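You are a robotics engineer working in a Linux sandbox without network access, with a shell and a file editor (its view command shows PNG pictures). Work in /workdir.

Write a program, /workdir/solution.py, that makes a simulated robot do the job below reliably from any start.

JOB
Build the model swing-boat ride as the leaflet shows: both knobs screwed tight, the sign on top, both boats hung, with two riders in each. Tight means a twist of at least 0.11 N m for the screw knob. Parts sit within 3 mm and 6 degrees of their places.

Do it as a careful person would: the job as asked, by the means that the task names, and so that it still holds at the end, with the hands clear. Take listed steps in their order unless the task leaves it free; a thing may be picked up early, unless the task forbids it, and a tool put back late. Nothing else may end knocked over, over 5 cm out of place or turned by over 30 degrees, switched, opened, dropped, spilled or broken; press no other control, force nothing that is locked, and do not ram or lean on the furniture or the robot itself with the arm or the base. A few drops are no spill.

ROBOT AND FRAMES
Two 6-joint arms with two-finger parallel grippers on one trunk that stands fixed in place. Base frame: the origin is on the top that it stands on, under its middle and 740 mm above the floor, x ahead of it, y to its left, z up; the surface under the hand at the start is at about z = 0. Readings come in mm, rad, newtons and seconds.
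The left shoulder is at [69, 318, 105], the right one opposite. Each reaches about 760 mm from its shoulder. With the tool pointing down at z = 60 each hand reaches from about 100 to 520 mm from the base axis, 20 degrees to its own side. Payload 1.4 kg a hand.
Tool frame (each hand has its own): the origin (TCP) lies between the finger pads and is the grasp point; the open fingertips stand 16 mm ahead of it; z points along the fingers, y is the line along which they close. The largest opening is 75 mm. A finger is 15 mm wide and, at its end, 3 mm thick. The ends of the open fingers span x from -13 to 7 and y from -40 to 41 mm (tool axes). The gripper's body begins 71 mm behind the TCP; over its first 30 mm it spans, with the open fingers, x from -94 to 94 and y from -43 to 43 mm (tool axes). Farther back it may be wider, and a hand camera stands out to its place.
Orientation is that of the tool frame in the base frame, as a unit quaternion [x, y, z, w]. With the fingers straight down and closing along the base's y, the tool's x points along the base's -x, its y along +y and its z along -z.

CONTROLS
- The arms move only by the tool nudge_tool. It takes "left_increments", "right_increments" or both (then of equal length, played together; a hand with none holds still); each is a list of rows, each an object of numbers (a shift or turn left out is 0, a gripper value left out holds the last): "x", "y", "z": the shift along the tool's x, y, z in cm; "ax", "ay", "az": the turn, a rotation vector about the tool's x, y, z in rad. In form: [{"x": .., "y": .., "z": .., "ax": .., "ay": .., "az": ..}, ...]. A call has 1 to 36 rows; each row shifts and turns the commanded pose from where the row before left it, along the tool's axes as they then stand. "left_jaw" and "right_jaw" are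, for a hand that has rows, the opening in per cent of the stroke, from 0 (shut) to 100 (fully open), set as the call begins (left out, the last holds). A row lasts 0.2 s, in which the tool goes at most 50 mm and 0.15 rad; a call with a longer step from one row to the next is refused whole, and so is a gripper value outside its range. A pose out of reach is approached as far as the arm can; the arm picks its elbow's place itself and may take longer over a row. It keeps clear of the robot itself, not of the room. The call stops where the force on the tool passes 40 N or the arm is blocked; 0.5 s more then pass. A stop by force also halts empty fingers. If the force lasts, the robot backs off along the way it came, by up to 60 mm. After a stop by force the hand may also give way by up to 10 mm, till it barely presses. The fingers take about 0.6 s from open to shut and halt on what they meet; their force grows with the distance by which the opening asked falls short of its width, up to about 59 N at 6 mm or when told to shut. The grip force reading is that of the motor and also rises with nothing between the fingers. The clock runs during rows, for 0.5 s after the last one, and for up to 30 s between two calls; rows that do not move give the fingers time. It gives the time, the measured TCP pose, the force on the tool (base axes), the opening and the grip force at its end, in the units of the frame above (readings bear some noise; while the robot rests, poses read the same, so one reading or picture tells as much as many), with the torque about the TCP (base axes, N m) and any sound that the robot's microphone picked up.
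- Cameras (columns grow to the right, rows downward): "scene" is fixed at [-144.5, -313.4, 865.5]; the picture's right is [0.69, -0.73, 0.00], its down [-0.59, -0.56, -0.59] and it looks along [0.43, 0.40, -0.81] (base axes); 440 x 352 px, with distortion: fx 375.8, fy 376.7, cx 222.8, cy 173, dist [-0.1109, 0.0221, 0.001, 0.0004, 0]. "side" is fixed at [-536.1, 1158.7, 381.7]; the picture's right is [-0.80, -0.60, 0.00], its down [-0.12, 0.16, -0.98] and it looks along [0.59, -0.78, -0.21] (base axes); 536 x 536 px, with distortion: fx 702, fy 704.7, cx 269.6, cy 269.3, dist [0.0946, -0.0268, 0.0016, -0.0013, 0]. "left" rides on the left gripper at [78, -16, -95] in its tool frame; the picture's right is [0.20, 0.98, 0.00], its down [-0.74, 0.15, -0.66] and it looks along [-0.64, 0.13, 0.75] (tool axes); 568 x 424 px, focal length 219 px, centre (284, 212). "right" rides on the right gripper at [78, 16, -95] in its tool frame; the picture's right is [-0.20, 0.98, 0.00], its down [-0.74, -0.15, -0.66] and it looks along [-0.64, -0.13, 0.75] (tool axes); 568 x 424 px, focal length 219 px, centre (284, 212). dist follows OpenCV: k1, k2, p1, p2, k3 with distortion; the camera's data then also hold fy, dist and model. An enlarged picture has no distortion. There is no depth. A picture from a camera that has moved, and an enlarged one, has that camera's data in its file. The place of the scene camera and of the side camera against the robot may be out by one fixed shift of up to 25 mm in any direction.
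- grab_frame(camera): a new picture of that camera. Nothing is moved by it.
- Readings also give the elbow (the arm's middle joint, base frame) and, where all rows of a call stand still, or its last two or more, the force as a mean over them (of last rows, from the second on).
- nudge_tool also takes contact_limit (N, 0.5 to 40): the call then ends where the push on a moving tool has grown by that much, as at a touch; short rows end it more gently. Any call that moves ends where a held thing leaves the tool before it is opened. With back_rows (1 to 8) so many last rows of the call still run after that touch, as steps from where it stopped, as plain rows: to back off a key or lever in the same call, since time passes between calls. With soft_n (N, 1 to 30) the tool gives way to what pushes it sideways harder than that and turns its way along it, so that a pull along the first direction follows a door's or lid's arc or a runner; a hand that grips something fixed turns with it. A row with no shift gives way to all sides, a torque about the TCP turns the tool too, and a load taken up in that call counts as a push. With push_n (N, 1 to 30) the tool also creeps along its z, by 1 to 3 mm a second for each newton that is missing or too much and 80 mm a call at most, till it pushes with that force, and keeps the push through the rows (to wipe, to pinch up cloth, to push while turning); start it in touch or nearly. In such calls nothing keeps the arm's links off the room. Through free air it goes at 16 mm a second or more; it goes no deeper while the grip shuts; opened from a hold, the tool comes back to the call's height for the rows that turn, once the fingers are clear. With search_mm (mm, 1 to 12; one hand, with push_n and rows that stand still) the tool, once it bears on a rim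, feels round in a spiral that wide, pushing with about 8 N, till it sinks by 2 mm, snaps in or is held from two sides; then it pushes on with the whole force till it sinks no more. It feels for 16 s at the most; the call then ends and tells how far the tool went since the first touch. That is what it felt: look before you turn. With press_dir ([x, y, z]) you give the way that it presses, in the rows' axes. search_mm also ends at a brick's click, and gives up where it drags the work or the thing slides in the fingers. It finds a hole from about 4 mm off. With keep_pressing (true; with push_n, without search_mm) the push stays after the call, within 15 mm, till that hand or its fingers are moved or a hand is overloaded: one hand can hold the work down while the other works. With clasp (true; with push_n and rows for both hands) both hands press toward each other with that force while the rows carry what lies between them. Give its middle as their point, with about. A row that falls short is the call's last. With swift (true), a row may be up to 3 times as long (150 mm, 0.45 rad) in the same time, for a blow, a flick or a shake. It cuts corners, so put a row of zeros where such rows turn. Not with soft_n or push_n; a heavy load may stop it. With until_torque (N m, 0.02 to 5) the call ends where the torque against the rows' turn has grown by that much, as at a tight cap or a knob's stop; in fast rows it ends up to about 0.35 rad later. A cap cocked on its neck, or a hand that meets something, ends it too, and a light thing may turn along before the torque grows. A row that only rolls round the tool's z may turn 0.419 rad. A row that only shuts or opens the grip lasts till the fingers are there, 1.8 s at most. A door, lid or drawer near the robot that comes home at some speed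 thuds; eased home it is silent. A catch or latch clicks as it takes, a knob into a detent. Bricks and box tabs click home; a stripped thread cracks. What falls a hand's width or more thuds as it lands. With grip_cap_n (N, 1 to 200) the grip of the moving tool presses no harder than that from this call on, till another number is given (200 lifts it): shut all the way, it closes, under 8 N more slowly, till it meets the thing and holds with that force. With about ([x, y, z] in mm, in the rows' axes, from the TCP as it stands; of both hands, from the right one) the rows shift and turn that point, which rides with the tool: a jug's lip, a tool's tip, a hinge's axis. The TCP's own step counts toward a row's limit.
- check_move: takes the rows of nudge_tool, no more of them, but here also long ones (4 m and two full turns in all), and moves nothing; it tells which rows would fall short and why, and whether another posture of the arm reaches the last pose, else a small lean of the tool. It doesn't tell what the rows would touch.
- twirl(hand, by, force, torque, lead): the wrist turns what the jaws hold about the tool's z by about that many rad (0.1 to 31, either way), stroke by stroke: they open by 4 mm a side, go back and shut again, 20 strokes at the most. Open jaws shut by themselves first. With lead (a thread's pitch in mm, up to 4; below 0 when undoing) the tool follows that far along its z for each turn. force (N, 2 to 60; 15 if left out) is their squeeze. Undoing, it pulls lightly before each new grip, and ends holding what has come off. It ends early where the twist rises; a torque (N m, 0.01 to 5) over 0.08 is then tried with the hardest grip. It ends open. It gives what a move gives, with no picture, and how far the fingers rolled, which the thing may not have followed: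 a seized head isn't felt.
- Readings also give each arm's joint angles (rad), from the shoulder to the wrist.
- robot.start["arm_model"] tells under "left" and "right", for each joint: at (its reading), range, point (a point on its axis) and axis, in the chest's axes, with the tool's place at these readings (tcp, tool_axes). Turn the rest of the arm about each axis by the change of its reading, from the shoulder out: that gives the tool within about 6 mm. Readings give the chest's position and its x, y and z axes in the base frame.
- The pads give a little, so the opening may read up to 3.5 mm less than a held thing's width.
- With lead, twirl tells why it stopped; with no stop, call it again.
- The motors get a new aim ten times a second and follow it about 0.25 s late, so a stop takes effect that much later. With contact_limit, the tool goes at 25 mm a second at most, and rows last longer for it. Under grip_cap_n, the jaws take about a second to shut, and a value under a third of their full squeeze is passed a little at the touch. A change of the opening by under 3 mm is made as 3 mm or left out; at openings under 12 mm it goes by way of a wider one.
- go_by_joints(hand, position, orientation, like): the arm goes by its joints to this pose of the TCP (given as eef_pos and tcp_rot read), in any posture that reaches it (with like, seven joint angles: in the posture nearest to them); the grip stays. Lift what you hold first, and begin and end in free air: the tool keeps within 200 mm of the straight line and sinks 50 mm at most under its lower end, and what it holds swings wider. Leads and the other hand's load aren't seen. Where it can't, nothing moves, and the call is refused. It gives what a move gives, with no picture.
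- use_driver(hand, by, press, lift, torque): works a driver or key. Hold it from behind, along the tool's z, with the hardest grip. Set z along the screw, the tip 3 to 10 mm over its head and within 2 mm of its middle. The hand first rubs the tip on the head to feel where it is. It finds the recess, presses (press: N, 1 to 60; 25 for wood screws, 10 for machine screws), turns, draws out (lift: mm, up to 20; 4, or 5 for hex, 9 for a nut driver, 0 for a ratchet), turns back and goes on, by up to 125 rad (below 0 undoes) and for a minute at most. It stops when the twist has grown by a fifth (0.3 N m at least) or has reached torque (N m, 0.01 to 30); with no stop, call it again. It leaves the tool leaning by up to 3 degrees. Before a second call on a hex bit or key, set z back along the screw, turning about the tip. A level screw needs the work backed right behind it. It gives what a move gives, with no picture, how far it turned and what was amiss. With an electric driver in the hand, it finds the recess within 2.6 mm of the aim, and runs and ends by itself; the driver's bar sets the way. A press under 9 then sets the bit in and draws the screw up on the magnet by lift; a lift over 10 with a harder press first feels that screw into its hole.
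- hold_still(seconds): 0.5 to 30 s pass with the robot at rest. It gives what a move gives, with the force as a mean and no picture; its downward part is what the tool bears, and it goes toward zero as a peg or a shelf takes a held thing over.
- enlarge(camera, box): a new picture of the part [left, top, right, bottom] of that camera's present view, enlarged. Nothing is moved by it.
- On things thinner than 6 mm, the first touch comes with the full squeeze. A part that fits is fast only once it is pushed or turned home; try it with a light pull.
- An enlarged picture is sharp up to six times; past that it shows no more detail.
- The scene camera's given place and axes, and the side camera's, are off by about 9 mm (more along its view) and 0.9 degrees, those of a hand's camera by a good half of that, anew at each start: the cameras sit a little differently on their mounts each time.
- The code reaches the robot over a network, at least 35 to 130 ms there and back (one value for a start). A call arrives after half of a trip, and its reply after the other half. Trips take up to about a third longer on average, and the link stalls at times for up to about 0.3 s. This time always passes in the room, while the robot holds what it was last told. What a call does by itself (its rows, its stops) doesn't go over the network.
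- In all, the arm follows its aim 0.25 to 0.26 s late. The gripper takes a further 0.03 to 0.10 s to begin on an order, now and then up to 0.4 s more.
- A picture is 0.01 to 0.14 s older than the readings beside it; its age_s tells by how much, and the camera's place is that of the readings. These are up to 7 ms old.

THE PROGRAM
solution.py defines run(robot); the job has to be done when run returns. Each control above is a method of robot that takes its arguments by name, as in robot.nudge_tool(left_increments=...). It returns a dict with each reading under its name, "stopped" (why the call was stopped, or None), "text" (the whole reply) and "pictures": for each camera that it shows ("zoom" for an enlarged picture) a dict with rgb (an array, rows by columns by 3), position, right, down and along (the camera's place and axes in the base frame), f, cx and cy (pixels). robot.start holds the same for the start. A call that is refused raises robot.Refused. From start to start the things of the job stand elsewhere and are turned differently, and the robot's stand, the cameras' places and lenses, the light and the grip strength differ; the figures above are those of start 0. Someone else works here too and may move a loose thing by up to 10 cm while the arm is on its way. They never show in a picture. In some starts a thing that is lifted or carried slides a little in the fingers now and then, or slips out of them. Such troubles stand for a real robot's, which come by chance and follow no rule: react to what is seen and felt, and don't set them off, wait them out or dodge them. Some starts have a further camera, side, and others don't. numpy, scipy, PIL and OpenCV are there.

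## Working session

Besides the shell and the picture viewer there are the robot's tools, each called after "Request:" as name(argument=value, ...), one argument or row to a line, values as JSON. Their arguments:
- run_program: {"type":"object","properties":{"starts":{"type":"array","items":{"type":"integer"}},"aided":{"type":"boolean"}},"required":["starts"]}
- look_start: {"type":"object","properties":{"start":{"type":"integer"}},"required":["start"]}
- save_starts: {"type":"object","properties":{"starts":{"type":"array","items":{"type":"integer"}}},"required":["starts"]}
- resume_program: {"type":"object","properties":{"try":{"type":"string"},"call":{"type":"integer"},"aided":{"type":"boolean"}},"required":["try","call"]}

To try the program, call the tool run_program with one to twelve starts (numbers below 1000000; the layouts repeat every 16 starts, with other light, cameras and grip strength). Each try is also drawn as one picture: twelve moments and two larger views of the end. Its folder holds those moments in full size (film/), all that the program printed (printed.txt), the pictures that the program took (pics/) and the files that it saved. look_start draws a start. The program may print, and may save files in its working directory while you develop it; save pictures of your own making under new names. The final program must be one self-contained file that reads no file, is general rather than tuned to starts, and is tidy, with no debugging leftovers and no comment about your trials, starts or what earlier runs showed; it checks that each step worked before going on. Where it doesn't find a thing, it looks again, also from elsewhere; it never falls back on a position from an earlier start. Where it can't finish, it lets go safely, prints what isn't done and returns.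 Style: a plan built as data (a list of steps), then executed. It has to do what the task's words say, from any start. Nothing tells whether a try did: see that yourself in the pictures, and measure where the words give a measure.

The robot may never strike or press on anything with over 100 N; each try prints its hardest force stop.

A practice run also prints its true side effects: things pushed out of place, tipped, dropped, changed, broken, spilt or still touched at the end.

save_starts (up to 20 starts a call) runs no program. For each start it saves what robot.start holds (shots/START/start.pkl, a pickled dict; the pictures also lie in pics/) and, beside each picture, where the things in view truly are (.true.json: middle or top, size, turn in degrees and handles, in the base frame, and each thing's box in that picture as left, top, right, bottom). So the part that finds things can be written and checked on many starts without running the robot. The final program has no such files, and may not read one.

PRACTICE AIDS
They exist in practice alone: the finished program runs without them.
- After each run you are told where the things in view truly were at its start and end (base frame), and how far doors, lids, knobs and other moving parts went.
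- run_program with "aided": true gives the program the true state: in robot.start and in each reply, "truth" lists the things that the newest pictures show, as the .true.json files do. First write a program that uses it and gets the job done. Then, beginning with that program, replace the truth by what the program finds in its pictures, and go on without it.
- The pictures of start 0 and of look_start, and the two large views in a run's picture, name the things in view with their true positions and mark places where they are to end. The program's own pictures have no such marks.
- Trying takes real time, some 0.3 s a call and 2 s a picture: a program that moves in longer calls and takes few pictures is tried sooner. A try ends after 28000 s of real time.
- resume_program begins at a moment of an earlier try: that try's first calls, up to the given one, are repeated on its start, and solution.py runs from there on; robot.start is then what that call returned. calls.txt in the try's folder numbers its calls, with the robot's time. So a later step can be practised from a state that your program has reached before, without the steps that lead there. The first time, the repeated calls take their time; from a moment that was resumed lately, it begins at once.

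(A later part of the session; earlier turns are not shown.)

```bash
cd /workdir/dev; cat p9b_run.py; cat x30.py; cat x18.py
```

```text
# ---------------------------------------------------------------- the plan

# Kind: the shifts from its place that the part passes (the last is where it is brought first),
# the height over its origin and the radius of the spot where it meets the model, and its play when it is let go.
Way = collections.namedtuple("Way", "stations height radius play", defaults=[(0, 0, 0)])
WAYS = {
    "frame": Way([(0, 0, 0), (0, 0, 30)], 0, 52),
    "beam": Way([(0, 0, 0), (0, 0, 33)], 0, 115),
    "knob": Way([(0, 0, 0), (0, 0, 22)], 5, 30, (0, 0, 6.5)),
    "sign": Way([(0, 0, 0), (0, 0, 23)], 5, 40),
    "boat": Way([(0, 0, 0), (0, 0, 17), (0, 35, 17), (0, 70, 17)], PIVOT, 45, (4.5, 0, 0)),
    "rider": Way([(0, 0, SEAT_DEPTH - 6), (0, 0, SEAT_DEPTH + 15)], SEAT_DEPTH, 30),
}
Step = collections.namedtuple("Step", "action name kind place on", defaults=(None, None, "base"))
KNOBS = {"right knob": shift(SLOT_X, 0, BEAM_AXIS + BEAM_HALF), "left knob": shift(-SLOT_X, 0, BEAM_AXIS + BEAM_HALF)}
BOATS = {"right boat": shift(HANGER_X, 0, BEAM_AXIS - PIVOT), "left boat": shift(-HANGER_X, 0, BEAM_AXIS - PIVOT)}
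PLAN = [
    Step("rise", "hands"),
    Step("survey", "kit"),
    Step("face", "base"),
    Step("mount", "right A-frame", "frame", shift(SLOT_X, 0, BASE_TOP)),
    Step("mount", "left A-frame", "frame", shift(-SLOT_X, 0, BASE_TOP)),
    Step("mount", "cross beam", "beam", shift(z=BEAM_AXIS)),
    *(Step(action, knob, "knob", place) for knob, place in KNOBS.items() for action in ("mount", "tighten")),
    Step("mount", "sign", "sign", shift(z=BEAM_AXIS + BEAM_HALF)),
    *(Step("mount", boat, "boat", place) for boat, place in BOATS.items()),
    *(Step("mount", f"{seat} rider of the {boat}", "rider", shift(0, side * SEAT_Y, DECK - SEAT_DEPTH), boat)
      for boat in BOATS for seat, side in (("far", 1), ("near", -1))),
    *(Step("centre", boat, "boat", place) for boat, place in BOATS.items()),
]
ATTEMPTS = 8


class Builder(Fitter):
    """Carries out the plan's steps."""

    def __init__(self, robot):
        super().__init__(robot)
        self.fitted = {"base": self.base}

    def awkwardness(self, T):
        """How ill a pose of the base suits the left arm, which needs it at half its reach and turned aslant."""
        out = T[:2, 3] - self.left.kin.points[0, :2]
        aslant = np.degrees(wrap(np.radians(heading(T) + 90) - np.arctan2(out[1], out[0])))
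        return ((np.linalg.norm(out) - 278) / 35) ** 2 + ((aslant - 59) / 6) ** 2

    def face(self, _):
        """Slides the base round on the table till the left hand can get at every place on it."""
        base = self.base
        for _ in range(3):
            start = base.pose
            cost = lambda T: self.awkwardness(T) + np.linalg.norm(gap(start, T) * [1, 1, 0, 0, 0, 40]) / 70
            others = [(body.shape, body.pose) for body in self.things() if body is not base] + self.fixtures[1:]
            clearance = lambda T: min(apart(*other, base.shape, T, 20) for other in others)
            least = min(5.0, clearance(start))
            goals = sorted((shift(*spot, 0) @ start @ spin(Z, turned)
                            for spot in grid(8, [(-96, 97)] * 2) for turned in range(-60, 101, 4)), key=cost)
            for goal in itertools.takewhile(lambda T: cost(T) < cost(start) - 0.5, goals):
                if clearance(goal) > 12 and all(clearance(between(start, goal, k / 5)) >= least for k in range(1, 5)):
                    grip = self.best_grip(base, "base", [between(start, goal, k / 3) for k in range(4)])
                    if grip:
                        self.drag(grip, goal)
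                        break
            else:
                return

    def best_grip(self, thing, kind, poses):
        """The grip that leaves the open left hand the most room with the thing at all these poses, if any."""
        space, rated = self.space(self.left, [thing], True), {}
        for grip in grips_for(HOLDS[kind]):
            passed = [shift(z=grip.hover) @ poses[0], *poses]
            merit = space.merit([T @ grip.pose for T in passed], [grip.opening] * len(passed), 1.0)
            if merit is not None:
                rated[grip] = merit + grip.merit
        return max(rated, key=rated.get, default=None)

    def drag(self, grip, goal):
        arm, base = self.left, self.base
        self.make_way(arm, [goal @ grip.pose])
        self.grasp(arm, base, grip)
        self.lean_to(arm, *(shift(z=1) @ between(base.pose, goal, k / 8) for k in range(1, 9)), pace=10)
        self.let_go(arm, None, upright(base.pose, 0), spread(4, 4, 0.05, 0.02, 0.02, 4))
        arm.forget(0.3)
        self.look([arm], apply(base.pose, grip.point), 40)
        self.glide(arm, shift(z=grip.hover) @ base.pose @ grip.pose)
        base.loosen(STANDING * 2)
        self.scan(self.view(arm))

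    def mount(self, step):
        """Fetches a part, fits it, and sees that it sits in its place."""
        arm, parent, way = self.left, self.fitted[step.on], WAYS[step.kind]
        stations = lambda: [parent.pose @ step.place @ shift(*offset) for offset in way.stations]
        spot = lambda: apply(parent.pose @ step.place, way.height * Z)
        if not arm.held:
            self.fetch(step.kind, stations())
        thing, turned = arm.held, self.turned(arm, stations())
        place = lambda: parent.pose @ step.place @ turned
        poses = [T @ turned @ inverse(thing.local) for T in stations()]
        self.make_way(arm, poses)
        self.travel(arm, poses[-1])
        self.post(poses, spot(), way.radius)
        thing.loosen(SLID, arm.pose)
        if parent.kind == "boat":
            self.swung(parent)
        self.check(arm, self.base, self.base.pose)
        self.watch(spot(), way.radius + 15, slide=SLID)
        getattr(self, "fit_" + step.kind)(arm, place, parent)
        self.withdraw(arm)
        self.accept(thing, place, way)
        self.fitted[step.name] = thing

    def accept(self, thing, place, way):
        """Looks at a part that has been let go; unless it sits right, it counts as loose again."""
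        point, play = way.height * Z, np.array(way.play)
        for shaken in (0.3, 2):
            match = self.watch(apply(place(), point), way.radius + 25, shaken).get(thing, 0)
            off = self.offset(thing, place, point)
            within = np.clip(off, -play, play)
            if match > SEEN and np.linalg.norm(off - within) < 2.8:
                if thing.kind != "boat":
                    thing.put(thing.parent, place() @ shift(*within), spread(0.3, 0.3, 0.15, 0.2, 0.2, 0.3))
                return
            self.scan(self.view(self.left))
            thing.loosen(spread(1, 1, 1, 1, 1, 1))
        thing.put(None, thing.pose, spread(1, 1, 1, 1, 1, 1))
        thing.found = match > SEEN
        raise Setback(f"the {thing.kind} does not sit in its place")

    def tighten(self, step):
        Screwing(self, self.left, self.fitted[step.name], lambda: self.base.pose @ step.place).run()

    def centre(self, step):
        """Sees that a boat hangs midway between its collars, and sets it there if not."""
        arm, boat = self.left, self.fitted[step.name]
        place = lambda: self.base.pose @ step.place
        pivot = lambda: apply(place(), PIVOT * Z)
        if not arm.held:
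            self.post([arm.pose], pivot(), 45)
            self.swung(boat)
            boat.loosen(spread(x=2))
            self.watch(pivot(), 70, 0.3)
            if abs(self.offset(boat, place, boat.shape.middle)[0]) < 1.8:
                return
            grip = self.best_grip(boat, "hung boat", [boat.pose, place()])
            if grip is None:
                raise Setback("the hand has no room at the hook")
            self.grasp(arm, boat, grip)
        self.post([arm.pose], pivot(), 45)
        self.watch(pivot(), 45)
        self.hang(arm, place)
        self.withdraw(arm)
        self.watch(pivot(), 70, 0.3)
        if abs(self.offset(boat, place, boat.shape.middle)[0]) > 2.2:
            raise Setback("the boat does not stay midway between its collars")

    def recover(self, keep):
        """Gets the hands clear after a setback; only the left one may keep what it holds, and only if told to."""
        with contextlib.suppress(Setback):
            if not self.right.held:
                self.make_way(self.left, [self.left.pose])
        for arm in self.arms:
            with contextlib.suppress(Setback):
                thing = arm.held
                if thing is self.base or thing and arm.width < arm.grip.width - 4.5:
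                    self.let_go(arm, None, upright(thing.pose, 0), STANDING * 4)
                    thing.found = thing is self.base
                if self.space(arm).room(arm.q, arm.width, 10) < 10:
                    self.withdraw(arm)
                if arm.held and not (keep and arm is self.left):
                    self.put_down(arm)

    def execute(self, plan):
        """Gives the steps that are not done."""
        for index, step in enumerate(plan):
            for attempt in range(ATTEMPTS):
                try:
                    if self.surveyed and self.missing() and not (self.left.held and self.base.found):
                        self.search(8)
                    getattr(self, step.action)(step)
                    break
                except Setback as setback:
                    print(f"{step.action} {step.name}: {setback}")
                    self.recover(attempt % 3 != 1 and step.kind != "rider")
            else:
                return plan[index:]
        return []

    def finish(self):
        """Leaves the hands empty and clear of the model, and lets the boats come to rest."""
        for arm in self.arms:
            with contextlib.suppress(Setback):
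                if arm.held:
                    self.abandon(arm)
                self.park(arm)
        self.robot.hold_still(seconds=5)


def run(robot):
    builder = Builder(robot)
    undone = builder.execute(PLAN)
    builder.finish()
    print("Not done: " + ", ".join(f"{step.action} {step.name}" for step in undone) if undone else "The ride is built.")
class D2(Dev):
    fool=None
    def travel(s,arm,T):
        if s.fool is not None and arm is s.left and s.when(s):
            P=s.base.pose;s.base.local=s.base.local@s.fool;s.fool=None
            if not arm.held: T=s.base.pose@inverse(P)@T
            print('fooled at',s.robot.n)
        super().travel(arm,T)
def berr(B):
    t=[t for t in B.robot.truth if t['name']=='ride base'];return t and (np.round(np.array(t[0]['centre'][:2])-B.base.pose[:2,3]),round(t[0]['yaw']-heading(B.base.pose)))
def run(robot):
    S=Spy(robot);B=D2(S);B.execute(PLAN[:2])
    k=int(robot.start['left_eef_pos'][0]*10)%4
    B.base.local=B.base.local@[shift(0,40),shift(0,-25),shift(35,0),shift(-14,8)@spin(Z,6)][k]
    print(k,len(B.execute(PLAN[2:3])),S.n,berr(B))
    st=PLAN[3];B.fetch('frame',[B.base.pose@st.place@shift(*o) for o in WAYS['frame'].stations])
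    B.base.local=B.base.local@[shift(0,-30),shift(45,0),shift(0,18),shift(-60,30)@spin(Z,15)][k]
    print(len(B.execute(PLAN[3:4])),S.n,berr(B))
def run(robot):
    S=Spy(robot);B=Dev(S);go(B)
```

```bash
cd /workdir/dev; cat p5_track.py p8a_find.py p8b_scout.py
```

```text
# ---------------------------------------------------------------- what the robot believes

def adjoint(T):
    """Takes a small shift and turn in T's own axes to the same motion in the outer frame."""
    A = np.zeros((6, 6))
    A[:3, :3] = A[3:, 3:] = T[:3, :3]
    A[:3, 3:] = np.cross(T[:3, 3], T[:3, :3].T).T
    return A


def spread(x=0.0, y=0.0, z=0.0, about_x=0.0, about_y=0.0, about_z=0.0):
    """Standard deviations of a pose, given in mm and degrees."""
    return np.r_[x, y, z, np.radians([about_x, about_y, about_z])]


class Body:
    """Something that rides on a parent (or the table); its pose's error is six entries of the world's state."""

    def __init__(self, world, kind, shape, parent, local, doubt):
        self.world, self.kind, self.shape, self.parent, self.local = world, kind, shape, parent, local
        self.slots, self.found, self.sightings = world.grow(doubt), True, 0
        world.bodies.append(self)

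    @property
    def pose(self):
        own = self.local @ small(self.world.state[self.slots])
        return own if self.parent is None else self.parent.pose @ own

    def motions(self):
        """How each entry of the state moves this body."""
        G = np.zeros((6, len(self.world.state))) if self.parent is None else self.parent.motions()
        G[:, self.slots] += adjoint(self.pose)
        return G

    def loosen(self, doubt, frame=None):
        """Adds doubt, given in the axes of a frame (the body's own if left out)."""
        A = np.diag(doubt) if frame is None else adjoint(inverse(self.pose) @ frame) * doubt
        self.world.doubt[self.slots, self.slots] += A @ A.T

    def put(self, parent, T, doubt, frame=None):
        """From now on the body rides on this parent; it stands at T."""
        self.parent, self.local = parent, T if parent is None else inverse(parent.pose) @ T
        self.world.doubt[self.slots, :] = self.world.doubt[:, self.slots] = 0
        self.loosen(doubt, frame)

    def carrier(self):
        """The arm that this body moves with, if any."""
        return self.parent and self.parent.carrier()


class World:
    """Poses of all things and the errors of both arms, kept in one Kalman filter."""

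    def __init__(self):
        self.state, self.doubt, self.bodies = np.zeros(0), np.zeros((0, 0)), []

    def grow(self, doubt):
        slots = slice(len(self.state), len(self.state) + len(doubt))
        self.state, self.doubt = np.r_[self.state, np.zeros(len(doubt))], np.pad(self.doubt, (0, len(doubt)))
        self.doubt[slots, slots] = np.diag(np.square(doubt))
        return slots

    def save(self):
        return self.state.copy(), self.doubt.copy(), [(body.parent, body.local, body.found) for body in self.bodies]

    def restore(self, saved):
        self.state, self.doubt = saved[0].copy(), saved[1].copy()
        for body, standing in zip(self.bodies, saved[2]):
            body.parent, body.local, body.found = standing

    def scene(self, camera):
        view = inverse(camera)
        return [(body.shape, view @ body.pose) for body in self.bodies if body.shape and body.found]

    def levers(self, picture, body, points, normals):
        """Edge points in the picture, and how far each moves along its normal for a small motion of the body."""
        C, points = picture.camera.pose, apply(body.pose, points)
        seen = apply(inverse(C), points)
        push = np.c_[normals, -np.sum(normals * seen[:, :2], 1) / seen[:, 2]] * picture.f / seen[:, 2:] @ C[:3, :3].T
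        return picture.project(seen), np.c_[push, np.cross(points, push)], picture.f / seen[:, 2]

    def anchor(self, picture, body, T, blur):
        """Moves the state so that the body shows in the picture as one at T now would, within the blur (mm)."""
        corners = np.repeat(list(itertools.product(*zip(body.shape.low, body.shape.high))), 2, axis=0)
        normals, prior = np.tile(np.eye(2), (8, 1)), self.state.copy()
        wanted = picture.project(apply(inverse(picture.camera.pose) @ T, corners))
        for _ in range(3):
            pixels, levers, scale = self.levers(picture, body, corners, normals)
            H = levers @ (body.motions() - picture.camera.motions())
            gain = self.doubt @ H.T @ np.linalg.inv(H @ self.doubt @ H.T + np.diag((2 * blur * scale) ** 2))
            self.state = prior + gain @ (np.sum((wanted - pixels) * normals, 1) + H @ (self.state - prior))
        self.doubt = self.doubt - gain @ H @ self.doubt

    def fit(self, pictures, bodies):
        """Moves the state till the bodies' outlines lie on the pictures' edges; gives each body's match."""
        prior, doubt, match = self.state.copy(), self.doubt, {}
        reaches, outlines = {}, {}
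        for stage in range(7):
            scenes = {picture: self.scene(picture.camera.pose) for picture in pictures}
            sightings, last = [], stage > 0
            for picture, body in itertools.product(pictures, bodies):
                key = picture, body
                if reaches.get(key, np.inf) > 7:
                    seen = inverse(picture.camera.pose) @ body.pose
                    outlines[key] = outline(picture, body.shape, seen, scenes[picture])
                index, normals = outlines[key]
                if len(index) < 8:
                    reaches[key] = 8 if stage < 2 else 0
                    continue
                G = body.motions() - picture.camera.motions()
                pixels, levers, scale = self.levers(picture, body, body.shape.points[index], normals)
                wander = np.sqrt(np.percentile(np.sum(levers @ (G @ doubt @ G.T) * levers, 1), 80))
                reach = int(np.clip(max(3 * wander + 1, 0.4 * reaches.get(key, 0)), 3, 45))
                reaches[key], last = reach, last and reach <= max(4, 0.8 * scale.mean())
                if reach > 1.2 * body.shape.radius * scale.mean():
                    continue
                colours = np.array([solid.colour for solid in body.shape.solids])[body.shape.owner[index]]
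                offsets, clear = find_edges(picture, pixels, normals, colours, body.shape.rim[index], reach)
                noise = np.hypot(max(0.4, reach / 7), 0.2 * scale)
                weight = clear * (clear > 0.25) * min(1, 30 / len(index)) / noise ** 2
                edges = pixels + offsets[:, None] * normals
                sightings.append((picture, body, index, normals, edges, weight, noise, clear))
            for _ in range(3):
                information, pull, match = np.zeros_like(doubt), np.zeros_like(prior), {}
                for picture, body, index, normals, edges, weight, noise, clear in sightings:
                    G = body.motions() - picture.camera.motions()
                    pixels, levers, scale = self.levers(picture, body, body.shape.points[index], normals)
                    miss = np.sum((edges - pixels) * normals, 1)
                    trust = weight / (1 + (miss / (2 * noise)) ** 2)
                    swelling = trust / (trust.sum() + 1 / (0.3 ** 2 + (0.2 * scale.mean()) ** 2))
                    weighted = (levers - swelling @ levers).T * trust
                    information += G.T @ (weighted @ levers) @ G
                    pull += G.T @ (weighted @ miss)
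                    close = (clear > 0.25) & (abs(miss) < np.maximum(1.2, 0.7 * scale))
                    match[body] = np.add(match.get(body, (0, 0)), (close.sum(), len(close)))
                doubt = np.linalg.solve(np.eye(len(prior)) + self.doubt @ information, self.doubt)
                self.state = prior + doubt @ (pull + information @ (self.state - prior))
            if last:
                break
        self.doubt = (doubt + doubt.T) / 2
        for body in self.bodies:
            body.local = body.local @ small(self.state[body.slots])
            self.state[body.slots] = 0
        return {body: good / count for body, (good, count) in match.items()}


# ---------------------------------------------------------------- finding things

KIT = {"base": 1, "board": 2, "frame": 2, "beam": 1, "boat": 2, "knob": 2, "rider": 4, "sign": 1}
# Kind: search step (mm), step and span of its turn (degrees), the colour that gives it away.
SEARCH = {"base": (8, 5, 180, "lawn"), "board": (10, 5, 180, "wood"), "frame": (4, 8, 180, "red"),
          "beam": (4, 3, 180, "yellow"), "boat": (4, 8, 180, "orange"), "knob": (3, 360, 360, "blue"),
          "sign": (3, 10, 180, "white"), "rider": (2.5, 360, 360, "blue")}
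FLAT = "base", "board"
SURE = 0.58, 0.72
AREA = (60, 560), (-440, 760)


def grid(step, area=AREA):
    return np.stack(np.meshgrid(*(np.arange(low, high, step) for low, high in area)), -1).reshape(-1, 2)


class Skin:
    """Points spread evenly over a shape's coloured faces, with their normals and colours."""

    def __init__(self, shape):
        count = 900 if shape.radius > 130 else 260
        solids = [solid for solid in shape.solids if solid.colour in COLOURS]
        triangles = np.vstack([solid.triangles for solid in solids])
        areas = np.linalg.norm(np.cross(triangles[:, 1] - triangles[:, 0], triangles[:, 2] - triangles[:, 0]), axis=1)
        pick = np.searchsorted(np.cumsum(areas) / areas.sum(), (np.arange(count) + 0.5) / count)
        a, b = np.sqrt(np.arange(count) * 0.7549 % 1), np.arange(count) * 0.5698 % 1
        points = np.einsum("nk,nkj->nj", np.c_[1 - a, a * (1 - b), a * b], triangles[pick])
        normals = np.vstack([solid.normals for solid in solids])[pick]
        colours = np.concatenate([[solid.colour] * len(solid.triangles) for solid in solids])[pick]
        bare = np.all([solid.depth(points + 0.3 * normals) > 0 for solid in shape.solids], axis=0)
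        self.points, self.normals, self.colours = points[bare], normals[bare], colours[bare]


def shadow(picture, scene):
    """Marks the pixels that the shapes cover."""
    covered = np.zeros(picture.size[::-1], np.uint8)
    for shape, T in scene:
        for solid in shape.solids:
            corners = apply(T, solid.corners)
            if corners[:, 2].max() > 20:
                pixels = picture.project(np.maximum(corners, [-np.inf, -np.inf, 8]))
                cv2.fillConvexPoly(covered, cv2.convexHull(pixels.round().astype(np.int32)), 1)
    return covered


def floor_points(picture, height):
    """Where each pixel's ray meets a level plane (far away where it doesn't)."""
    C = picture.camera.pose
    rays = picture.rays(grid(1, [(0, size) for size in picture.size])) @ C[:3, :3].T
    return (C[:3, 3] + rays * (height - C[2, 3]) / np.minimum(rays[:, 2:], -1e-3)).reshape(*picture.size[::-1], 3)


class Evidence:
    """What one picture's colours say for and against a kind of thing standing somewhere."""

    def __init__(self, picture, shape, covering, boards):
        self.picture, self.view = picture, inverse(picture.camera.pose)
        self.skin, self.radius = Skin(shape), shape.radius
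        self.names, self.layers = np.unique(self.skin.colours, return_inverse=True)
        cover, wood = (shadow(picture, [(body.shape, self.view @ body.pose) for body in bodies])
                       for bodies in (covering, boards))
        levels = [cv2.morphologyEx(likeness(picture.rgb, name), cv2.MORPH_CLOSE, np.ones((5, 5)))
                  for name in self.names]
        levels = np.array([cv2.GaussianBlur(level, (0, 0), 1.0) for level in levels])
        telling = np.array([wood | (name != "white") for name in self.names]) * (1 - cover)
        worth = 0.6 * levels + 1.4 * np.max(levels * telling, axis=0) - 0.8 + 1e-4
        self.worth = np.pad(worth * telling, ((0, 0), (1, 1), (1, 1)))

    def read(self, points, layers):
        """Above 0 for each point that has its colour, below 0 if not; 0 where the picture tells nothing."""
        seen = apply(self.view, points)
        pixels = np.clip(self.picture.project(seen) + 1.5, 0, self.picture.size + 1).astype(int)
        return self.worth[layers, pixels[..., 1], pixels[..., 0]] * (seen[..., 2] > 30)

    def weigh(self, spots, T):
        """For the thing at T, shifted to each spot: its matching area, that as a share, and the share in view."""
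        points, normals = apply(T, self.skin.points), self.skin.normals @ T[:3, :3].T
        facing = np.maximum(unit(self.picture.camera.pose[:3, 3] - spots - points.mean(0)) @ normals.T, 0)
        used = facing.max(0) > 0
        facing, worth = facing[:, used], self.read(spots[:, None] + points[used], self.layers[used])
        matching, whole = np.sum(facing * worth, 1), facing.sum(1)
        return matching, matching / whole, np.sum(facing * (worth != 0), 1) / whole

    def best(self, spots, poses):
        """Up to three places, well apart, at which one of the poses matches; the best first."""
        matching, share, shown = np.transpose([self.weigh(spots, T) for T in poses], (1, 0, 2))
        matching[(share < 0.35 * shown) | (shown < 0.55)] = 0
        for _ in range(3):
            way, k = np.unravel_index(matching.argmax(), matching.shape)
            if matching[way, k] > 0:
                yield pose(spots[k]) @ poses[way]
            matching[:, np.linalg.norm(spots - spots[k], axis=1) < 0.7 * self.radius] = 0


class Finder(Hands):
    """Finds the kit's things in the hands' pictures."""

    def calibrate(self, picture, arm):
        """Learns a camera's colour cast from the grey table, and where it sits from the fingers that it shows."""
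        spots, rgb = floor_points(picture, 0)[..., :2], picture.rgb
        table = np.all((spots > np.array(AREA)[:, 0]) & (spots < np.array(AREA)[:, 1] - [100, 0]), axis=2)
        table &= (np.ptp(rgb, axis=2) < 0.33 * rgb.max(2)) & (rgb.max(2) > 0.35) & (rgb.max(2) < 0.9)
        if table.sum() > 2000:
            gains = np.clip(GREY / np.median(rgb[table] / rgb[table][:, 1:2], axis=0), 0.8, 1.25).astype(np.float32)
            arm.camera.gains, picture.rgb, arm.lens.rgb = arm.camera.gains * gains, rgb * gains, arm.lens.rgb * gains
        start, fits = self.world.save(), []
        for ahead in (-12, 0, 12, 20):
            self.world.restore(start)
            arm.camera.local = arm.camera.local @ shift(z=ahead)
            fits.append((sum(self.world.fit([arm.lens], arm.fingers).values()), self.world.save()))
        self.world.restore(max(fits, key=lambda fit: fit[0])[1])

    def floor(self, spots):
        """Height of what a thing would stand on at each spot (x, y)."""
        heights = np.zeros(len(spots))
        for body in self.things(*FLAT):
            local = apply(inverse(body.pose), np.c_[spots, heights])
            heights[np.all(abs(local[:, :2]) < body.shape.high[:2], axis=1)] = body.shape.high[2]
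        return heights

    def evidence(self, picture, body):
        covering = [other for other in self.world.bodies if other.shape and other.found and other is not body
                    and (other.kind not in FLAT or other.kind == body.kind)]
        return Evidence(picture, body.shape, covering, self.things(*FLAT))

    def guesses(self, picture, body, area):
        """Poses at which a thing would cover patches of its own colours; a boat that was seen before may also lie."""
        shape, (step, turn_step, span, telltale) = body.shape, SEARCH[body.kind]
        evidence, spots = self.evidence(picture, body), grid(step, area)
        spots = np.c_[spots, self.floor(spots) * (body.kind not in FLAT)]
        if body.kind not in FLAT:
            spots = spots[np.linalg.norm(spots - picture.camera.pose[:3, 3], axis=1) < 2.5 * picture.f]
            spots = spots[(spots[:, 2] > 0) | (len(self.things("board")) == KIT["board"])]
        middle = next(solid for solid in shape.solids if solid.colour == telltale).middle
        rests = [(shift(z=14) if body.kind == "beam" else np.eye(4), span)]
        if body.kind == "boat" and self.surveyed:
            rests.append((LYING, 360))
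        for rest, span in rests:
            rest = pose(-apply(rest, middle) * [1, 1, 0]) @ rest
            near = np.c_[circle(4, 4), np.zeros(4)] + apply(rest, middle)
            likely = spots[evidence.read(spots[:, None] + near, list(evidence.names).index(telltale)).max(1) > 0]
            if len(likely):
                yield from evidence.best(likely, [spin(Z, yaw) @ rest for yaw in range(-180, span - 180, turn_step)])

    def adopt(self, picture, body, guess, least, anew=True):
        """Tries a thing at a guessed pose; it stays there if its outline then matches the picture's edges this well."""
        world, start, fits = self.world, self.world.save(), []
        if anew and any(apart(other.shape, other.pose, body.shape, shift(z=6) @ guess, 5) < -4
                        for other in self.things()
                        if other is not body and (other.kind in FLAT) == (body.kind in FLAT)):
            return False
        natural = body.pose if body.found or self.surveyed else spin(Z, -90)
        height, tilt = (6, 7) if lean(guess) > 35 else (3 if body.kind == "beam" else 0.05, 0.02)
        ways = sorted((guess, guess @ spin(Z, 180)), key=lambda T: -T[:3, 0] @ natural[:3, 0])
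        for T in ways if body.kind == "boat" else ways[:1]:
            if anew:
                body.put(None, T, spread(60, 60, height, tilt, tilt, 15), pose(T[:3, 3]))
            body.found = True
            world.anchor(picture, body, T, SEARCH[body.kind][0] * (1 if body.kind in FLAT else 0.6))
            fits.append((world.fit([picture], [body]).get(body, 0), world.save()))
            world.restore(start)
        match, fitted = fits[-1] if fits[-1][0] > fits[0][0] + 0.1 else fits[0]
        world.restore(fitted if match > least else start)
        if match > least:
            body.sightings = 1
        return match > least

    def discover(self, picture, kinds):
        """Looks through a picture for the things of these kinds that are not yet found."""
        for kind in kinds:
            for body in [body for body in self.world.bodies if body.kind == kind and not body.found]:
                if not any(self.adopt(picture, body, T, SURE[kind in FLAT]) for T in self.guesses(picture, body, AREA)):
                    break

    def confirm(self, picture, body, match):
        """Seeks a poorly matched thing round its place; it counts as lost if its colours are gone from there."""
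        if fallen(body) and self.adopt(picture, body, body.pose, max(SURE[0], match + 0.1)):
            return
        if match > SURE[body.kind in FLAT] - 0.1:
            body.sightings += 1
            return
        _, (share,), (shown,) = self.evidence(picture, body).weigh(np.zeros((1, 3)), body.pose)
        if shown < 0.6 or np.linalg.norm((inverse(picture.camera.pose) @ body.pose)[:3, 3]) > 2.3 * picture.f:
            return
        area = np.clip(body.pose[:2, 3:] + [-125, 125], *np.array(AREA).T[..., None])
        least = max(SURE[body.kind in FLAT], match + 0.15)
        if not any(self.adopt(picture, body, T, least) for T in self.guesses(picture, body, area)):
            body.found = share > -0.15 * shown and (match > 0.3 or body.sightings > 1)


# ---------------------------------------------------------------- choosing where to look from

STANCES = (190, 205, 15), (250, 215, 20), (220, 290, 35)
POSTS = (220, 230, 30), (290, 190, 30), (300, 270, 30), (370, 160, 30), (380, 240, 30)


class Scout(Finder):
    """Takes the hands' cameras to where they show the most."""

    def rise(self, _):
        """Lifts both hands from where they start, and tips their cameras toward the table."""
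        for arm in self.arms:
            T = arm.pose
            across = np.cross(unit((T[:3, 3] - arm.kin.points[0]) * [1, 1, 0]), Z)
            if T[2, 3] < 180:
                self.follow(arm, [arm.joints_near(pose(T[:3, 3] + Z * up, turn(across * np.radians(tilt)) @ T[:3, :3]))
                                  for up, tilt in ((20, 0), (50, 8), (80, 18), (115, 30))], 15)

    def park(self, arm):
        self.travel(arm, arm.parked)

    def make_way(self, arm, poses):
        """Parks the other arm if it stands near any of these tool poses."""
        if min(self.between_arms(arm, arm.joints_near(T)) for T in poses) < self.elbow_room:
            self.park(self.other(arm))

    def sight(self, arm, points):
        """How well (0 to 1) the hand's camera shows each point."""
        C = arm.camera.pose
        seen = apply(inverse(C), points)
        distance = np.linalg.norm(seen, axis=1)
        clear = arm.lens.holds(arm.lens.project(seen), 22) & (seen[:, 2] > 30)
        clear[clear] = cast(unit(seen[clear]), self.world.scene(C))[0] > distance[clear] - 6
        return clear * np.minimum(350 / distance, 1) ** 2

    def vantages(self, arm, worth, stances):
        """Free poses round the arm's own base, each with what its view is worth, the best first."""
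        space, rated = self.space(arm), []
        for azimuth, stance, roll in itertools.product(range(-60, 76, 15), stances, (0, -35, 35, -70, 70)):
            T = arm.posted(azimuth, *stance, roll)
            q = arm.joints_for(T)
            if arm.kin.room(q) > 0.04:
                with arm.supposing(q):
                    rated.append((worth(arm) * (1 - abs(roll) / 700), T, q))
        rated.sort(key=lambda entry: -entry[0])
        return ((value, T) for value, T, q in rated if space.room(q, arm.width, 17) >= 16)

    def views(self, arms, interest, most):
        """Yields an arm and its picture from one vantage after another; interest rates spots (x, y) on the table."""
        cells, visited = grid(30), []
        points, fresh = np.c_[cells, np.full(len(cells), BASE_TOP + 3)], np.ones(len(cells))
        for _ in range(most):
            weights = interest(cells) * fresh
            wanted = weights > 0
            worth = lambda arm: self.sight(arm, points[wanted]) @ weights[wanted]
            offers = [(value, T, arm) for arm in arms for value, T in itertools.islice(
                (offer for offer in self.vantages(arm, worth, STANCES)
                 if all(np.linalg.norm(gap(offer[1], old) * [1, 1, 1, 150, 150, 150]) > 80 for old in visited)), 1)]
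            if not offers:
                return
            _, T, arm = max(offers, key=lambda offer: offer[0])
            visited.append(T)
            self.travel(arm, T)
            fresh *= 1 - 0.75 * self.sight(arm, points)
            yield arm, self.view(arm)

    def post(self, poses, point, radius):
        """Takes the right hand's camera to where it will show the left hand's work at these poses from another side."""
        left, right = self.arms
        postures = [left.joints_near(T) for T in poses]
        centres, radii = (np.concatenate(parts) for parts in zip(*map(left.berth, postures)))
        with left.supposing(postures[0]):
            edges = np.vstack([apply(body.pose, body.shape.points) for body in self.things()])
            edges = edges[np.linalg.norm(edges - point, axis=1) < radius]
            edges, own = edges[::len(edges) // 50 + 1], unit(point - left.camera.pose[:3, 3])

            def worth(arm):
                if between_balls(centres, radii, *arm.berth(arm.q)) < self.elbow_room:
                    return -1.0
                crosswise = np.linalg.norm(np.cross(own, unit(point - arm.camera.pose[:3, 3])))
                return self.sight(arm, edges).mean() * crosswise

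            present = worth(right)
            best, T = next(self.vantages(right, worth, POSTS), (0, right.parked))
        if present < 0.8 * best:
            self.travel(right, T)

    def cover(self, bodies, cells, margin=10):
        """Which spots lie under or beside these things."""
        near = np.zeros(len(cells), bool)
        for body in bodies:
            local = apply(inverse(body.pose), np.c_[cells, np.zeros(len(cells))])[:, :2]
            near |= np.all(abs(local) < body.shape.high[:2] + margin, axis=1)
        return near

    def interest(self, cells):
        """Where a look may help: at things seen only once, and wherever a missing thing could be."""
        weights = 3.0 * self.cover([body for body in self.things() if body.sightings < 2], cells, 25)
        if len(self.things("board")) < KIT["board"]:
            weights += 0.5 * ~self.cover(self.things(*FLAT), cells) * (abs(cells[:, 0] - 310) < 170)
        for body in self.missing():
            last_seen = np.linalg.norm(cells - body.pose[:2, 3], axis=1) < 110
            likely = last_seen if body.sightings else self.cover(self.things("board"), cells)
            weights += (0.05 + likely) / len(self.missing())
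        return weights

    def scan(self, picture, extra=()):
        """Follows the known things in a picture, mends poor matches, finds new things; gives the first matches."""
        match = self.study([picture], extra)
        for body in self.things():
            if body in match and body.parent is None:
                self.confirm(picture, body, match[body])
        self.discover(picture, KIT)
        return match

    def search(self, most):
        """Looks from one place after another, till every thing has been seen twice."""
        for arm, picture in self.views(self.arms, self.interest, most):
            self.scan(picture, arm.fingers)
            if sum(body.sightings > 1 for body in self.things()) == sum(KIT.values()):
                break

    def survey(self, _):
        """Learns both arms' errors on the base, then finds every thing of the kit."""
        left, right, base = self.left, self.right, self.base
        unseen = Shape([box((200, 900), (-500, 900), (0, 175), "")], spacing=100)
        self.fixtures[1:] = [(unseen, np.eye(4))]
        midway = lambda cells: np.exp(-np.sum(((cells - [280, 180]) / [130, 170]) ** 2, 1))
        on_base = lambda cells: self.cover([base], cells, 25)
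        for arm, interest in ((left, midway), (right, on_base)):
            for count, (_, picture) in enumerate(self.views([arm], interest, 6)):
                if count == 0:
                    self.calibrate(picture, arm)
                if any(self.adopt(picture, base, T, 0.72, arm is left) for T in self.guesses(picture, base, AREA)):
                    break
            else:
                raise Setback(f"the {arm.name} camera does not find the base")
            for _, picture in self.views([left], on_base, 2) if arm is left else [(arm, picture)]:
                self.scan(picture, arm.fingers)
        self.search(14)
        if len(self.things("board")) < KIT["board"]:
            raise Setback("the boards with the parts are not found")
        far = max(apply(board.pose, board.shape.corners)[:, 0].max() for board in self.things("board"))
        leaflet = Shape([box((0, 100), (-180, 600), (0, 300), "")], spacing=100)
        self.fixtures[-1] = leaflet, shift(far + 10) @ spin(Y, 25)
        self.surveyed = True
```

```bash
cd /workdir/dev; cat p9a_build.py devrun.py
```

```text
# ---------------------------------------------------------------- fitting the parts

class Fitter(Handler):
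    """Each routine begins with the part held over its place and ends with the fingers open round it."""

    def offset(self, thing, place, point=(0, 0, 0)):
        """How far a point of a thing is from where it belongs, in the place's axes."""
        return apply(inverse(place()) @ thing.pose, point) - point

    def best_ways(self, arm, liking, poses):
        """Sorts ways by how well they are liked and by the room that these poses of the held thing leave the hand."""
        space = self.space(arm, [arm.held])
        merits = {way: space.merit([T @ inverse(arm.held.local) for T in poses(way)], [arm.width] * 2, 0.4)
                  for way in liking}
        return sorted((way for way in liking if merits[way] is not None), key=lambda way: -merits[way] - liking[way])

    def tuck(self, arm, place, half, depth, tilt, roll):
        """Feeds a tenon into its slot: a tilted corner finds the slot's walls, then the part is set upright."""
        def at(along, across, height, part=1.0, way=None):
            u, w = np.array(way or best)[:, None] * half[2]
            corner = half[0] * u + half[1] * w - depth * Z
            leaning = turn(np.cross(Z, u * tilt + w * roll) * np.radians(part))
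            return place() @ pose(corner + along * u + across * w + (depth + height) * Z, leaning) @ shift(*-corner)

        thing, (length, width) = arm.held, half[2]
        corners = dict.fromkeys(itertools.product(SIDES, SIDES), 0)
        ways = self.best_ways(arm, corners, lambda way: [at(-5, -3, 4, way=way), at(3, 2.5, -4.5, way=way)])
        best, *_ = ways or corners
        corner = half[0] * best[0] * length + half[1] * best[1] * width - depth * Z
        sunk = lambda: depth - self.offset(thing, place, corner)[2]
        overshoot = lambda: abs(self.offset(thing, place, corner) @ width)
        for dip in (2.0, 2.8, 1.2, 3.4, 2.2, 1.5):
            self.carry(arm, at(-5, -3, 4))
            self.watch(place()[:3, 3], half[0] + 22, 0.3)
            self.settle(arm, at(-5, -3, 2.5), corner, (1.3, 1.3, 0.6))
            self.lean_to(arm, at(-5, -3, -dip), at(-3, 3.5, -dip - 0.5), at(3, 2.5, -4.5), pace=1.5)
            if sunk() > 1 + overshoot() / 2:
                self.lean_to(arm, at(3, 0.5, -5, 0), at(2, 0, -9, 0))
                if sunk() < 6.5 and overshoot() < 3.5:
                    self.stir(arm, at(1.5, 0, -9, 0), 0.5, 1.5, 1.8)
            if sunk() > 5.5:
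                self.lean_to(arm, place())
                self.stir(arm, place(), 1.5, 1, 1)
                self.watch(place()[:3, 3], half[0] + 22, 1)
                if self.offset(thing, place)[2] < 2.5:
                    return self.let_go(arm, self.base, place(), spread(1, 1, 1.5, 1, 1, 1))
            self.glide(arm, shift(z=max(0.0, sunk()) + 4) @ arm.pose, 3, False)
        raise Setback(f"the {thing.kind} does not go into its slot")

    def fit_frame(self, arm, place, _):
        self.tuck(arm, place, (30, 6, (Y, X)), TENON_DEPTH, 6, 7)

    def fit_sign(self, arm, place, _):
        self.tuck(arm, place, (12, 3, (X, Y)), TAB_DEPTH, 9, 9)

    def fit_beam(self, arm, place, base):
        """Lowers the beam's two holes over the frames' studs."""
        at = lambda height: place() @ shift(z=height)
        height = lambda: self.offset(arm.held, place)[2]
        for _ in range(6):
            self.carry(arm, at(26))
            self.watch(place()[:3, 3], 110, 0.3)
            self.settle(arm, at(23.5), np.zeros(3), (0.8, 1.2, 0.3))
            self.lean_to(arm, at(16), pace=1.5)
            if height() > 18.3:
                self.stir(arm, at(16), 0, 2, 1)
            if height() < 18.3:
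                self.lean_to(arm, at(0))
                self.stir(arm, at(0), 1.5, 1, 0.5)
                self.watch(place()[:3, 3], 110, 1)
                if height() < 2.5:
                    return self.let_go(arm, base, place(), spread(1, 1, 1.5, 1, 1, 1))
            self.glide(arm, shift(z=26 - height()) @ arm.pose, 3, False)
        raise Setback("the beam does not go over the studs")

    def fit_knob(self, arm, place, base):
        """Sets the knob on its stud, where the thread takes it up."""
        at = lambda height: place() @ shift(z=height)
        knob = arm.held
        for _ in range(8):
            self.carry(arm, at(12))
            self.watch(place()[:3, 3] + 10 * Z, 28)
            self.settle(arm, at(11), np.zeros(3), (0.4, 1, 5), 8)
            self.lean_to(arm, at(8), pace=1)
            self.stir(arm, at(7.5), 2.5, 0.8, 0)
            self.watch(place()[:3, 3] + 10 * Z, 28, 0.2)
            height = self.offset(knob, place)[2]
            if height < 7.6:
                return self.let_go(arm, base, at(height), spread(0.5, 0.5, 0.5, 0.3, 0.3))
        raise Setback("the knob does not take the thread")

    def fit_boat(self, arm, place, _):
        """Brings the hook in over the bar from behind and lowers it between the collars."""
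        for behind, above, pace in ((28, 17, 10), (0, 16, 5)):
            self.carry(arm, place() @ shift(0, behind, above), pace)
            self.watch(apply(place(), PIVOT * Z), 45)
            self.settle(arm, place() @ shift(0, behind, above), PIVOT * Z, (1.5, 2, 2))
        self.hang(arm, place)

    def hang(self, arm, place):
        self.settle(arm, place() @ shift(z=4), PIVOT * Z, (0.7, 1.5, 1.5))
        self.lean_to(arm, place() @ shift(z=-0.7))
        self.watch(apply(place(), PIVOT * Z), 45, 0.3)
        boat = arm.held
        along = self.offset(boat, place, PIVOT * Z)[0]
        self.let_go(arm, self.base, place() @ shift(along), spread(1, 0.5, 0.5, 0, 0.5, 1))
        self.swung(boat)

    def swung(self, boat, amount=1.0):
        boat.loosen(spread(0.3, 0.1, 0.1, 3, 0.7, 1) * amount, boat.pose @ shift(z=PIVOT))

    def fit_rider(self, arm, place, boat):
        """Slips the tilted rider's low edge into the seat and sets it upright; the hanging boat follows."""
        def at(way, ahead, height, part=1.0):
            leaning = spin(Z, way[0]) @ shift(ahead, 0, SEAT_DEPTH + height) @ spin(Y, way[1] * part)
            return place() @ leaning @ shift(-RIDER_RADIUS) @ spin(Z, -way[0])

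        rider, seat = arm.held, lambda: apply(place(), SEAT_DEPTH * Z)
        outward = unit((place()[:3, 3] - boat.pose[:3, 3]) * [1, 1, 0])
        liking = {(azimuth, tilt): tilt / 12 + 0.5 * outward @ (place() @ spin(Z, azimuth))[:3, 0]
                  for azimuth in range(0, 360, 20) for tilt in (11, 14, 17)}
        ways = self.best_ways(arm, liking, lambda way: [at(way, 4, 5), at(way, 10, -3.5)])
        for way, dip in zip(ways, (1.5, 1.5, 2.3, 0.8, 1.5)):
            self.carry(arm, at(way, 4.5, 5), 10)
            self.post([arm.pose, at(way, 9.5, -7, 0) @ inverse(rider.local)], seat(), 15)
            self.swung(boat)
            self.watch(seat(), 30)
            self.settle(arm, at(way, 4.5, 2.2), apply(spin(Z, way[0]), RIDER_RADIUS * X), (0.6, 0.8, 5), 6)
            self.lean_to(arm, at(way, 5, -dip), at(way, 10, -dip - 2), pace=1.5)
            self.lean_to(arm, at(way, 10, -4.5, 0.5), at(way, 9.5, -7, 0), pace=1.5)
            for shaken in (0.3, 1):
                self.swung(boat, 2)
                self.watch(seat(), 30, shaken)
                off = self.offset(rider, place)
                if off[2] < SEAT_DEPTH - 4.2 and np.linalg.norm(off[:2]) < 2.3:
                    self.let_go(arm, boat, place(), spread(0.7, 0.7, 3, 1.5, 1.5))
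                    return self.swung(boat, 2)
            self.glide(arm, shift(z=SEAT_DEPTH - off[2] + 5) @ arm.pose, 3, False)
            rider.loosen(SLID * 0.6, arm.pose)
        raise Setback("the rider does not go into its seat")


class Screwing:
    """Turns a knob down its stud stroke by stroke, with a grip so light that it slips once the knob is seated.

    A firm grip then turns it on till the base begins to follow on the table, which takes some 0.24 N m,
    or till the soft wrist lags so far behind its aim that the twist is as great.
    """
    LIGHT_GRIP, STEP, LAG_LIMIT = 15, 5, 1.9

    def __init__(self, hands, arm, knob, place):
        self.hands, self.arm, self.knob, self.place = hands, arm, knob, place
        self.grip, self.first, self.last = self.widest_sweep()
        self.angle = self.first

    def widest_sweep(self):
        """The grip that can turn the knob the farthest at a time, with the first and last angle of a stroke."""
        place, (hold,), sweeps = self.place(), HOLDS["knob"], []
        ends = self.hands.ends(self.arm, self.knob, [place, place @ shift(z=hold.hover)])
        for _, azimuth, tilt in ends:
            keys = [(hold, (azimuth - turned) % 360, tilt) for turned in range(0, 131, 10)]
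            merits = [ends[key] for key in itertools.takewhile(ends.__contains__, keys)]
            worth = len(merits) + min(merits) + np.mean(merits) - abs(tilt - 15) / 15
            sweeps.append((worth, azimuth, tilt, len(merits) - 1))
        _, azimuth, tilt, steps = max(sweeps, default=(0, 0, 0, 0))
        if steps < 3:
            raise Setback("the hand has no room to turn the knob")
        return Grip(hold, 0, tilt), azimuth, azimuth - 10 * steps

    @property
    def height(self):
        return apply(inverse(self.place()), self.knob.pose[:3, 3])[2]

    def at(self, angle, up=0.0):
        return self.place() @ shift(z=self.height + up) @ spin(Z, angle) @ self.grip.pose

    def sweep(self, end, gripping):
        """Turns the hand about the knob's axis; gives how far (degrees) it stays behind."""
        angles = np.linspace(self.angle, end, int(abs(end - self.angle) / 13) + 2)[1:]
        up = gap(self.at(self.angle), self.arm.pose)[2] - 2 if gripping else 0
        postures = [self.arm.joints_near(self.at(angle, up)) for angle in angles]
        self.angle = end
        self.hands.follow(self.arm, postures, 26, not gripping)
        return np.degrees(gap(self.at(end), self.arm.pose)[5])

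    def aim(self, up=0.0):
        """Sees how high the knob stands, and centres the open fingers on it."""
        hands, arm = self.hands, self.arm
        self.knob.put(hands.base, self.place() @ shift(z=self.height), spread(0.4, 0.4, 0.4, 0.3, 0.3))
        hands.base.loosen(STANDING * 0.5)
        hands.look([arm], self.place()[:3, 3] + 10 * Z, 28)
        if np.linalg.norm(gap(arm.pose, self.at(self.angle, up))[:3]) > 1.5:
            hands.glide(arm, self.at(self.angle, up))

    def facing(self):
        """Sees how the base is turned (rad)."""
        self.hands.base.loosen(spread(1, 1, 0.05, 0.02, 0.02, 3), self.place())
        self.hands.study([self.hands.view(arm) for arm in self.hands.arms])
        return np.radians(heading(self.place()))

    @contextlib.contextmanager
    def stroke(self, force):
        """Within this, the fingers hold the knob at the beginning of a stroke."""
        hands, arm = self.hands, self.arm
        if self.angle != self.first:
            self.sweep(self.first, False)
        self.aim()
        try:
            hands.jaw(arm, 0, force)
            if arm.width < self.grip.width - 4:
                raise Setback("the knob is not on its stud")
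            yield
        finally:
            hands.send(arm, [arm.q])
            hands.jaw(arm, self.grip.release)

    def resists(self):
        """Turns in short steps; tells whether the knob is tight before the stroke ends."""
        lags, facing = [0, 0], self.facing()
        while self.angle > self.last:
            lags = lags[-2:] + [self.sweep(self.angle - self.STEP, True)]
            before, facing = facing, self.facing()
            if np.median(lags) > self.LAG_LIMIT or np.degrees(wrap(before - facing)) > 0.4 * self.STEP:
                return True
        return False

    def run(self):
        hands, arm, hover = self.hands, self.arm, self.grip.hover
        poses = [self.at(angle, up) for angle in range(self.last, self.first + 1, 10) for up in (0, hover)]
        hands.make_way(arm, poses)
        hands.jaw(arm, self.grip.release)
        hands.travel(arm, self.at(self.angle, hover))
        hands.post(poses, self.place()[:3, 3], 60)
        hands.check(arm, hands.base, hands.base.pose)
        for up in (hover / 2, 0):
            self.aim(up)
        for _ in range(0, int(360 * self.height / PITCH), self.first - self.last):
            with self.stroke(self.LIGHT_GRIP):
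                self.sweep(self.last, True)
        if self.height > 2:
            raise Setback("the knob does not go down its thread")
        for _ in range(0, 720, self.first - self.last):
            with self.stroke(FULL_GRIP):
                if self.resists():
                    break
        else:
            raise Setback("the knob does not get tight")
        self.knob.put(hands.base, self.place(), spread(0.3, 0.3, 0.15, 0.2, 0.2))
        hands.glide(arm, self.at(self.angle, hover))

def true_rel(B,thing):
    """truth of the nearest thing of this kind in the true base's frame"""
    name=next(k for k,v in NAMES.items() if v[0]==thing.kind);tr=B.robot.truth or []
    bs=[t for t in tr if t['name']=='ride base']
    if not bs: return ''
    Bt=shift(*bs[0]['centre'][:2])@spin(Z,bs[0]['yaw'])
    if abs(wrap(np.radians(heading(Bt)-heading(B.base.pose))))>1.6: Bt=Bt@spin(Z,180)
    want=apply(inverse(B.base.pose)@thing.pose,thing.shape.middle)
    c=[(apply(inverse(Bt),t['centre']),t) for t in tr if t['name']==name]
    if not c: return ''
    p,t=min(c,key=lambda x:np.linalg.norm(x[0]-want));return f"true-est {(p-want).round(1)} tilt {t.get('tilt')}"
class Dev(Builder):
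    SNAP=True
    def study(s,pictures,extra=()):
        m=super().study(pictures,extra);s.m=m;h=s.left.held or s.right.held
        s.last=pictures;s.last_scene=[s.world.scene(p.camera.pose) for p in pictures]
        if s.SNAP and len(pictures)>=1: snap(s,None,'l')
        note('   ',s.robot.n,' '.join(f'{b.kind[:3]}{"*"*(b is h)}{v*100:.0f}' for b,v in m.items() if b.kind!='finger'),true_rel(s,h) if h and h is not s.base else '')
        s.last=s.last_scene=None
        return m
    def check(s,arm,thing,planned):
        note('  check',s.robot.n,thing.kind);super().check(arm,thing,planned)
    def regain(s,arm):
        try: super().regain(arm)
        finally: print('   regain at',s.robot.n,true_rel(s,arm.held));note('  REGAIN',s.robot.n,true_rel(s,arm.held))
    def offset(s,thing,place,point=(0,0,0)):
        o=super().offset(thing,place,point);note('      off',s.robot.n,o.round(1));return o
    def best_ways(s,*a):
        w=super().best_ways(*a);note('  ways',len(w),w[:5]);return w
    def grasp(s,arm,thing,grip):
        note('  grasp',s.robot.n,arm.name,thing.kind,thing.pose[:3,3].round(),grip.azimuth,grip.tilt,grip.width);super().grasp(arm,thing,grip);note('  width',arm.width)
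    def adopt(s,picture,body,guess,least,anew=True):
        r=super().adopt(picture,body,guess,least,anew)
        if s.surveyed:
            note('   adopt',s.robot.n,body.kind,guess[:3,3].round(),round(lean(guess)),r,apply(body.pose,body.shape.middle).round(),round(lean(body.pose)),true_rel(s,body) if r else '')
            if r: s.last=[picture];s.last_scene=[s.world.scene(picture.camera.pose)];snap(s,None,'a');s.last=s.last_scene=None
        return r
    def relay(s,thing,ends):
        f=fallen(thing)
        if f: checkpoint(s,'su')
        r=super().relay(thing,ends)
        if f: print('   relay of fallen',s.robot.n,r,true_rel(s,thing))
        return r
    def accept(s,thing,place,way):
        try: super().accept(thing,place,way)
        finally: note('  accept',s.robot.n,round(s.m.get(thing,0),2),true_rel(s,thing))
    def centre(s,st):
        try: super().centre(st)
        finally: note('  centre',s.robot.n,true_rel(s,s.fitted[st.name]))
    def execute(s,plan):
        for k,st in enumerate(plan):
            note('STEP',st.name,s.robot.n,round(time.time()-T0));left=super().execute([st])
            if left: return plan[k:]
            s.done=getattr(s,'done',0)+1;s.m=None;checkpoint(s,str(s.done))
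        return []
    def recover(s,keep): print('   recover at',s.robot.n);note('  RECOVER',s.robot.n);super().recover(keep)
T0=time.time()
def go(B,upto=99):
    left=B.execute(PLAN[getattr(B,'done',0):upto])
    B.finish();B.robot.grab_frame(camera='scene')
    print('LEFT' if left else 'DONE',left and left[0].name,B.robot.n,'calls',round(time.time()-T0),'s')
```

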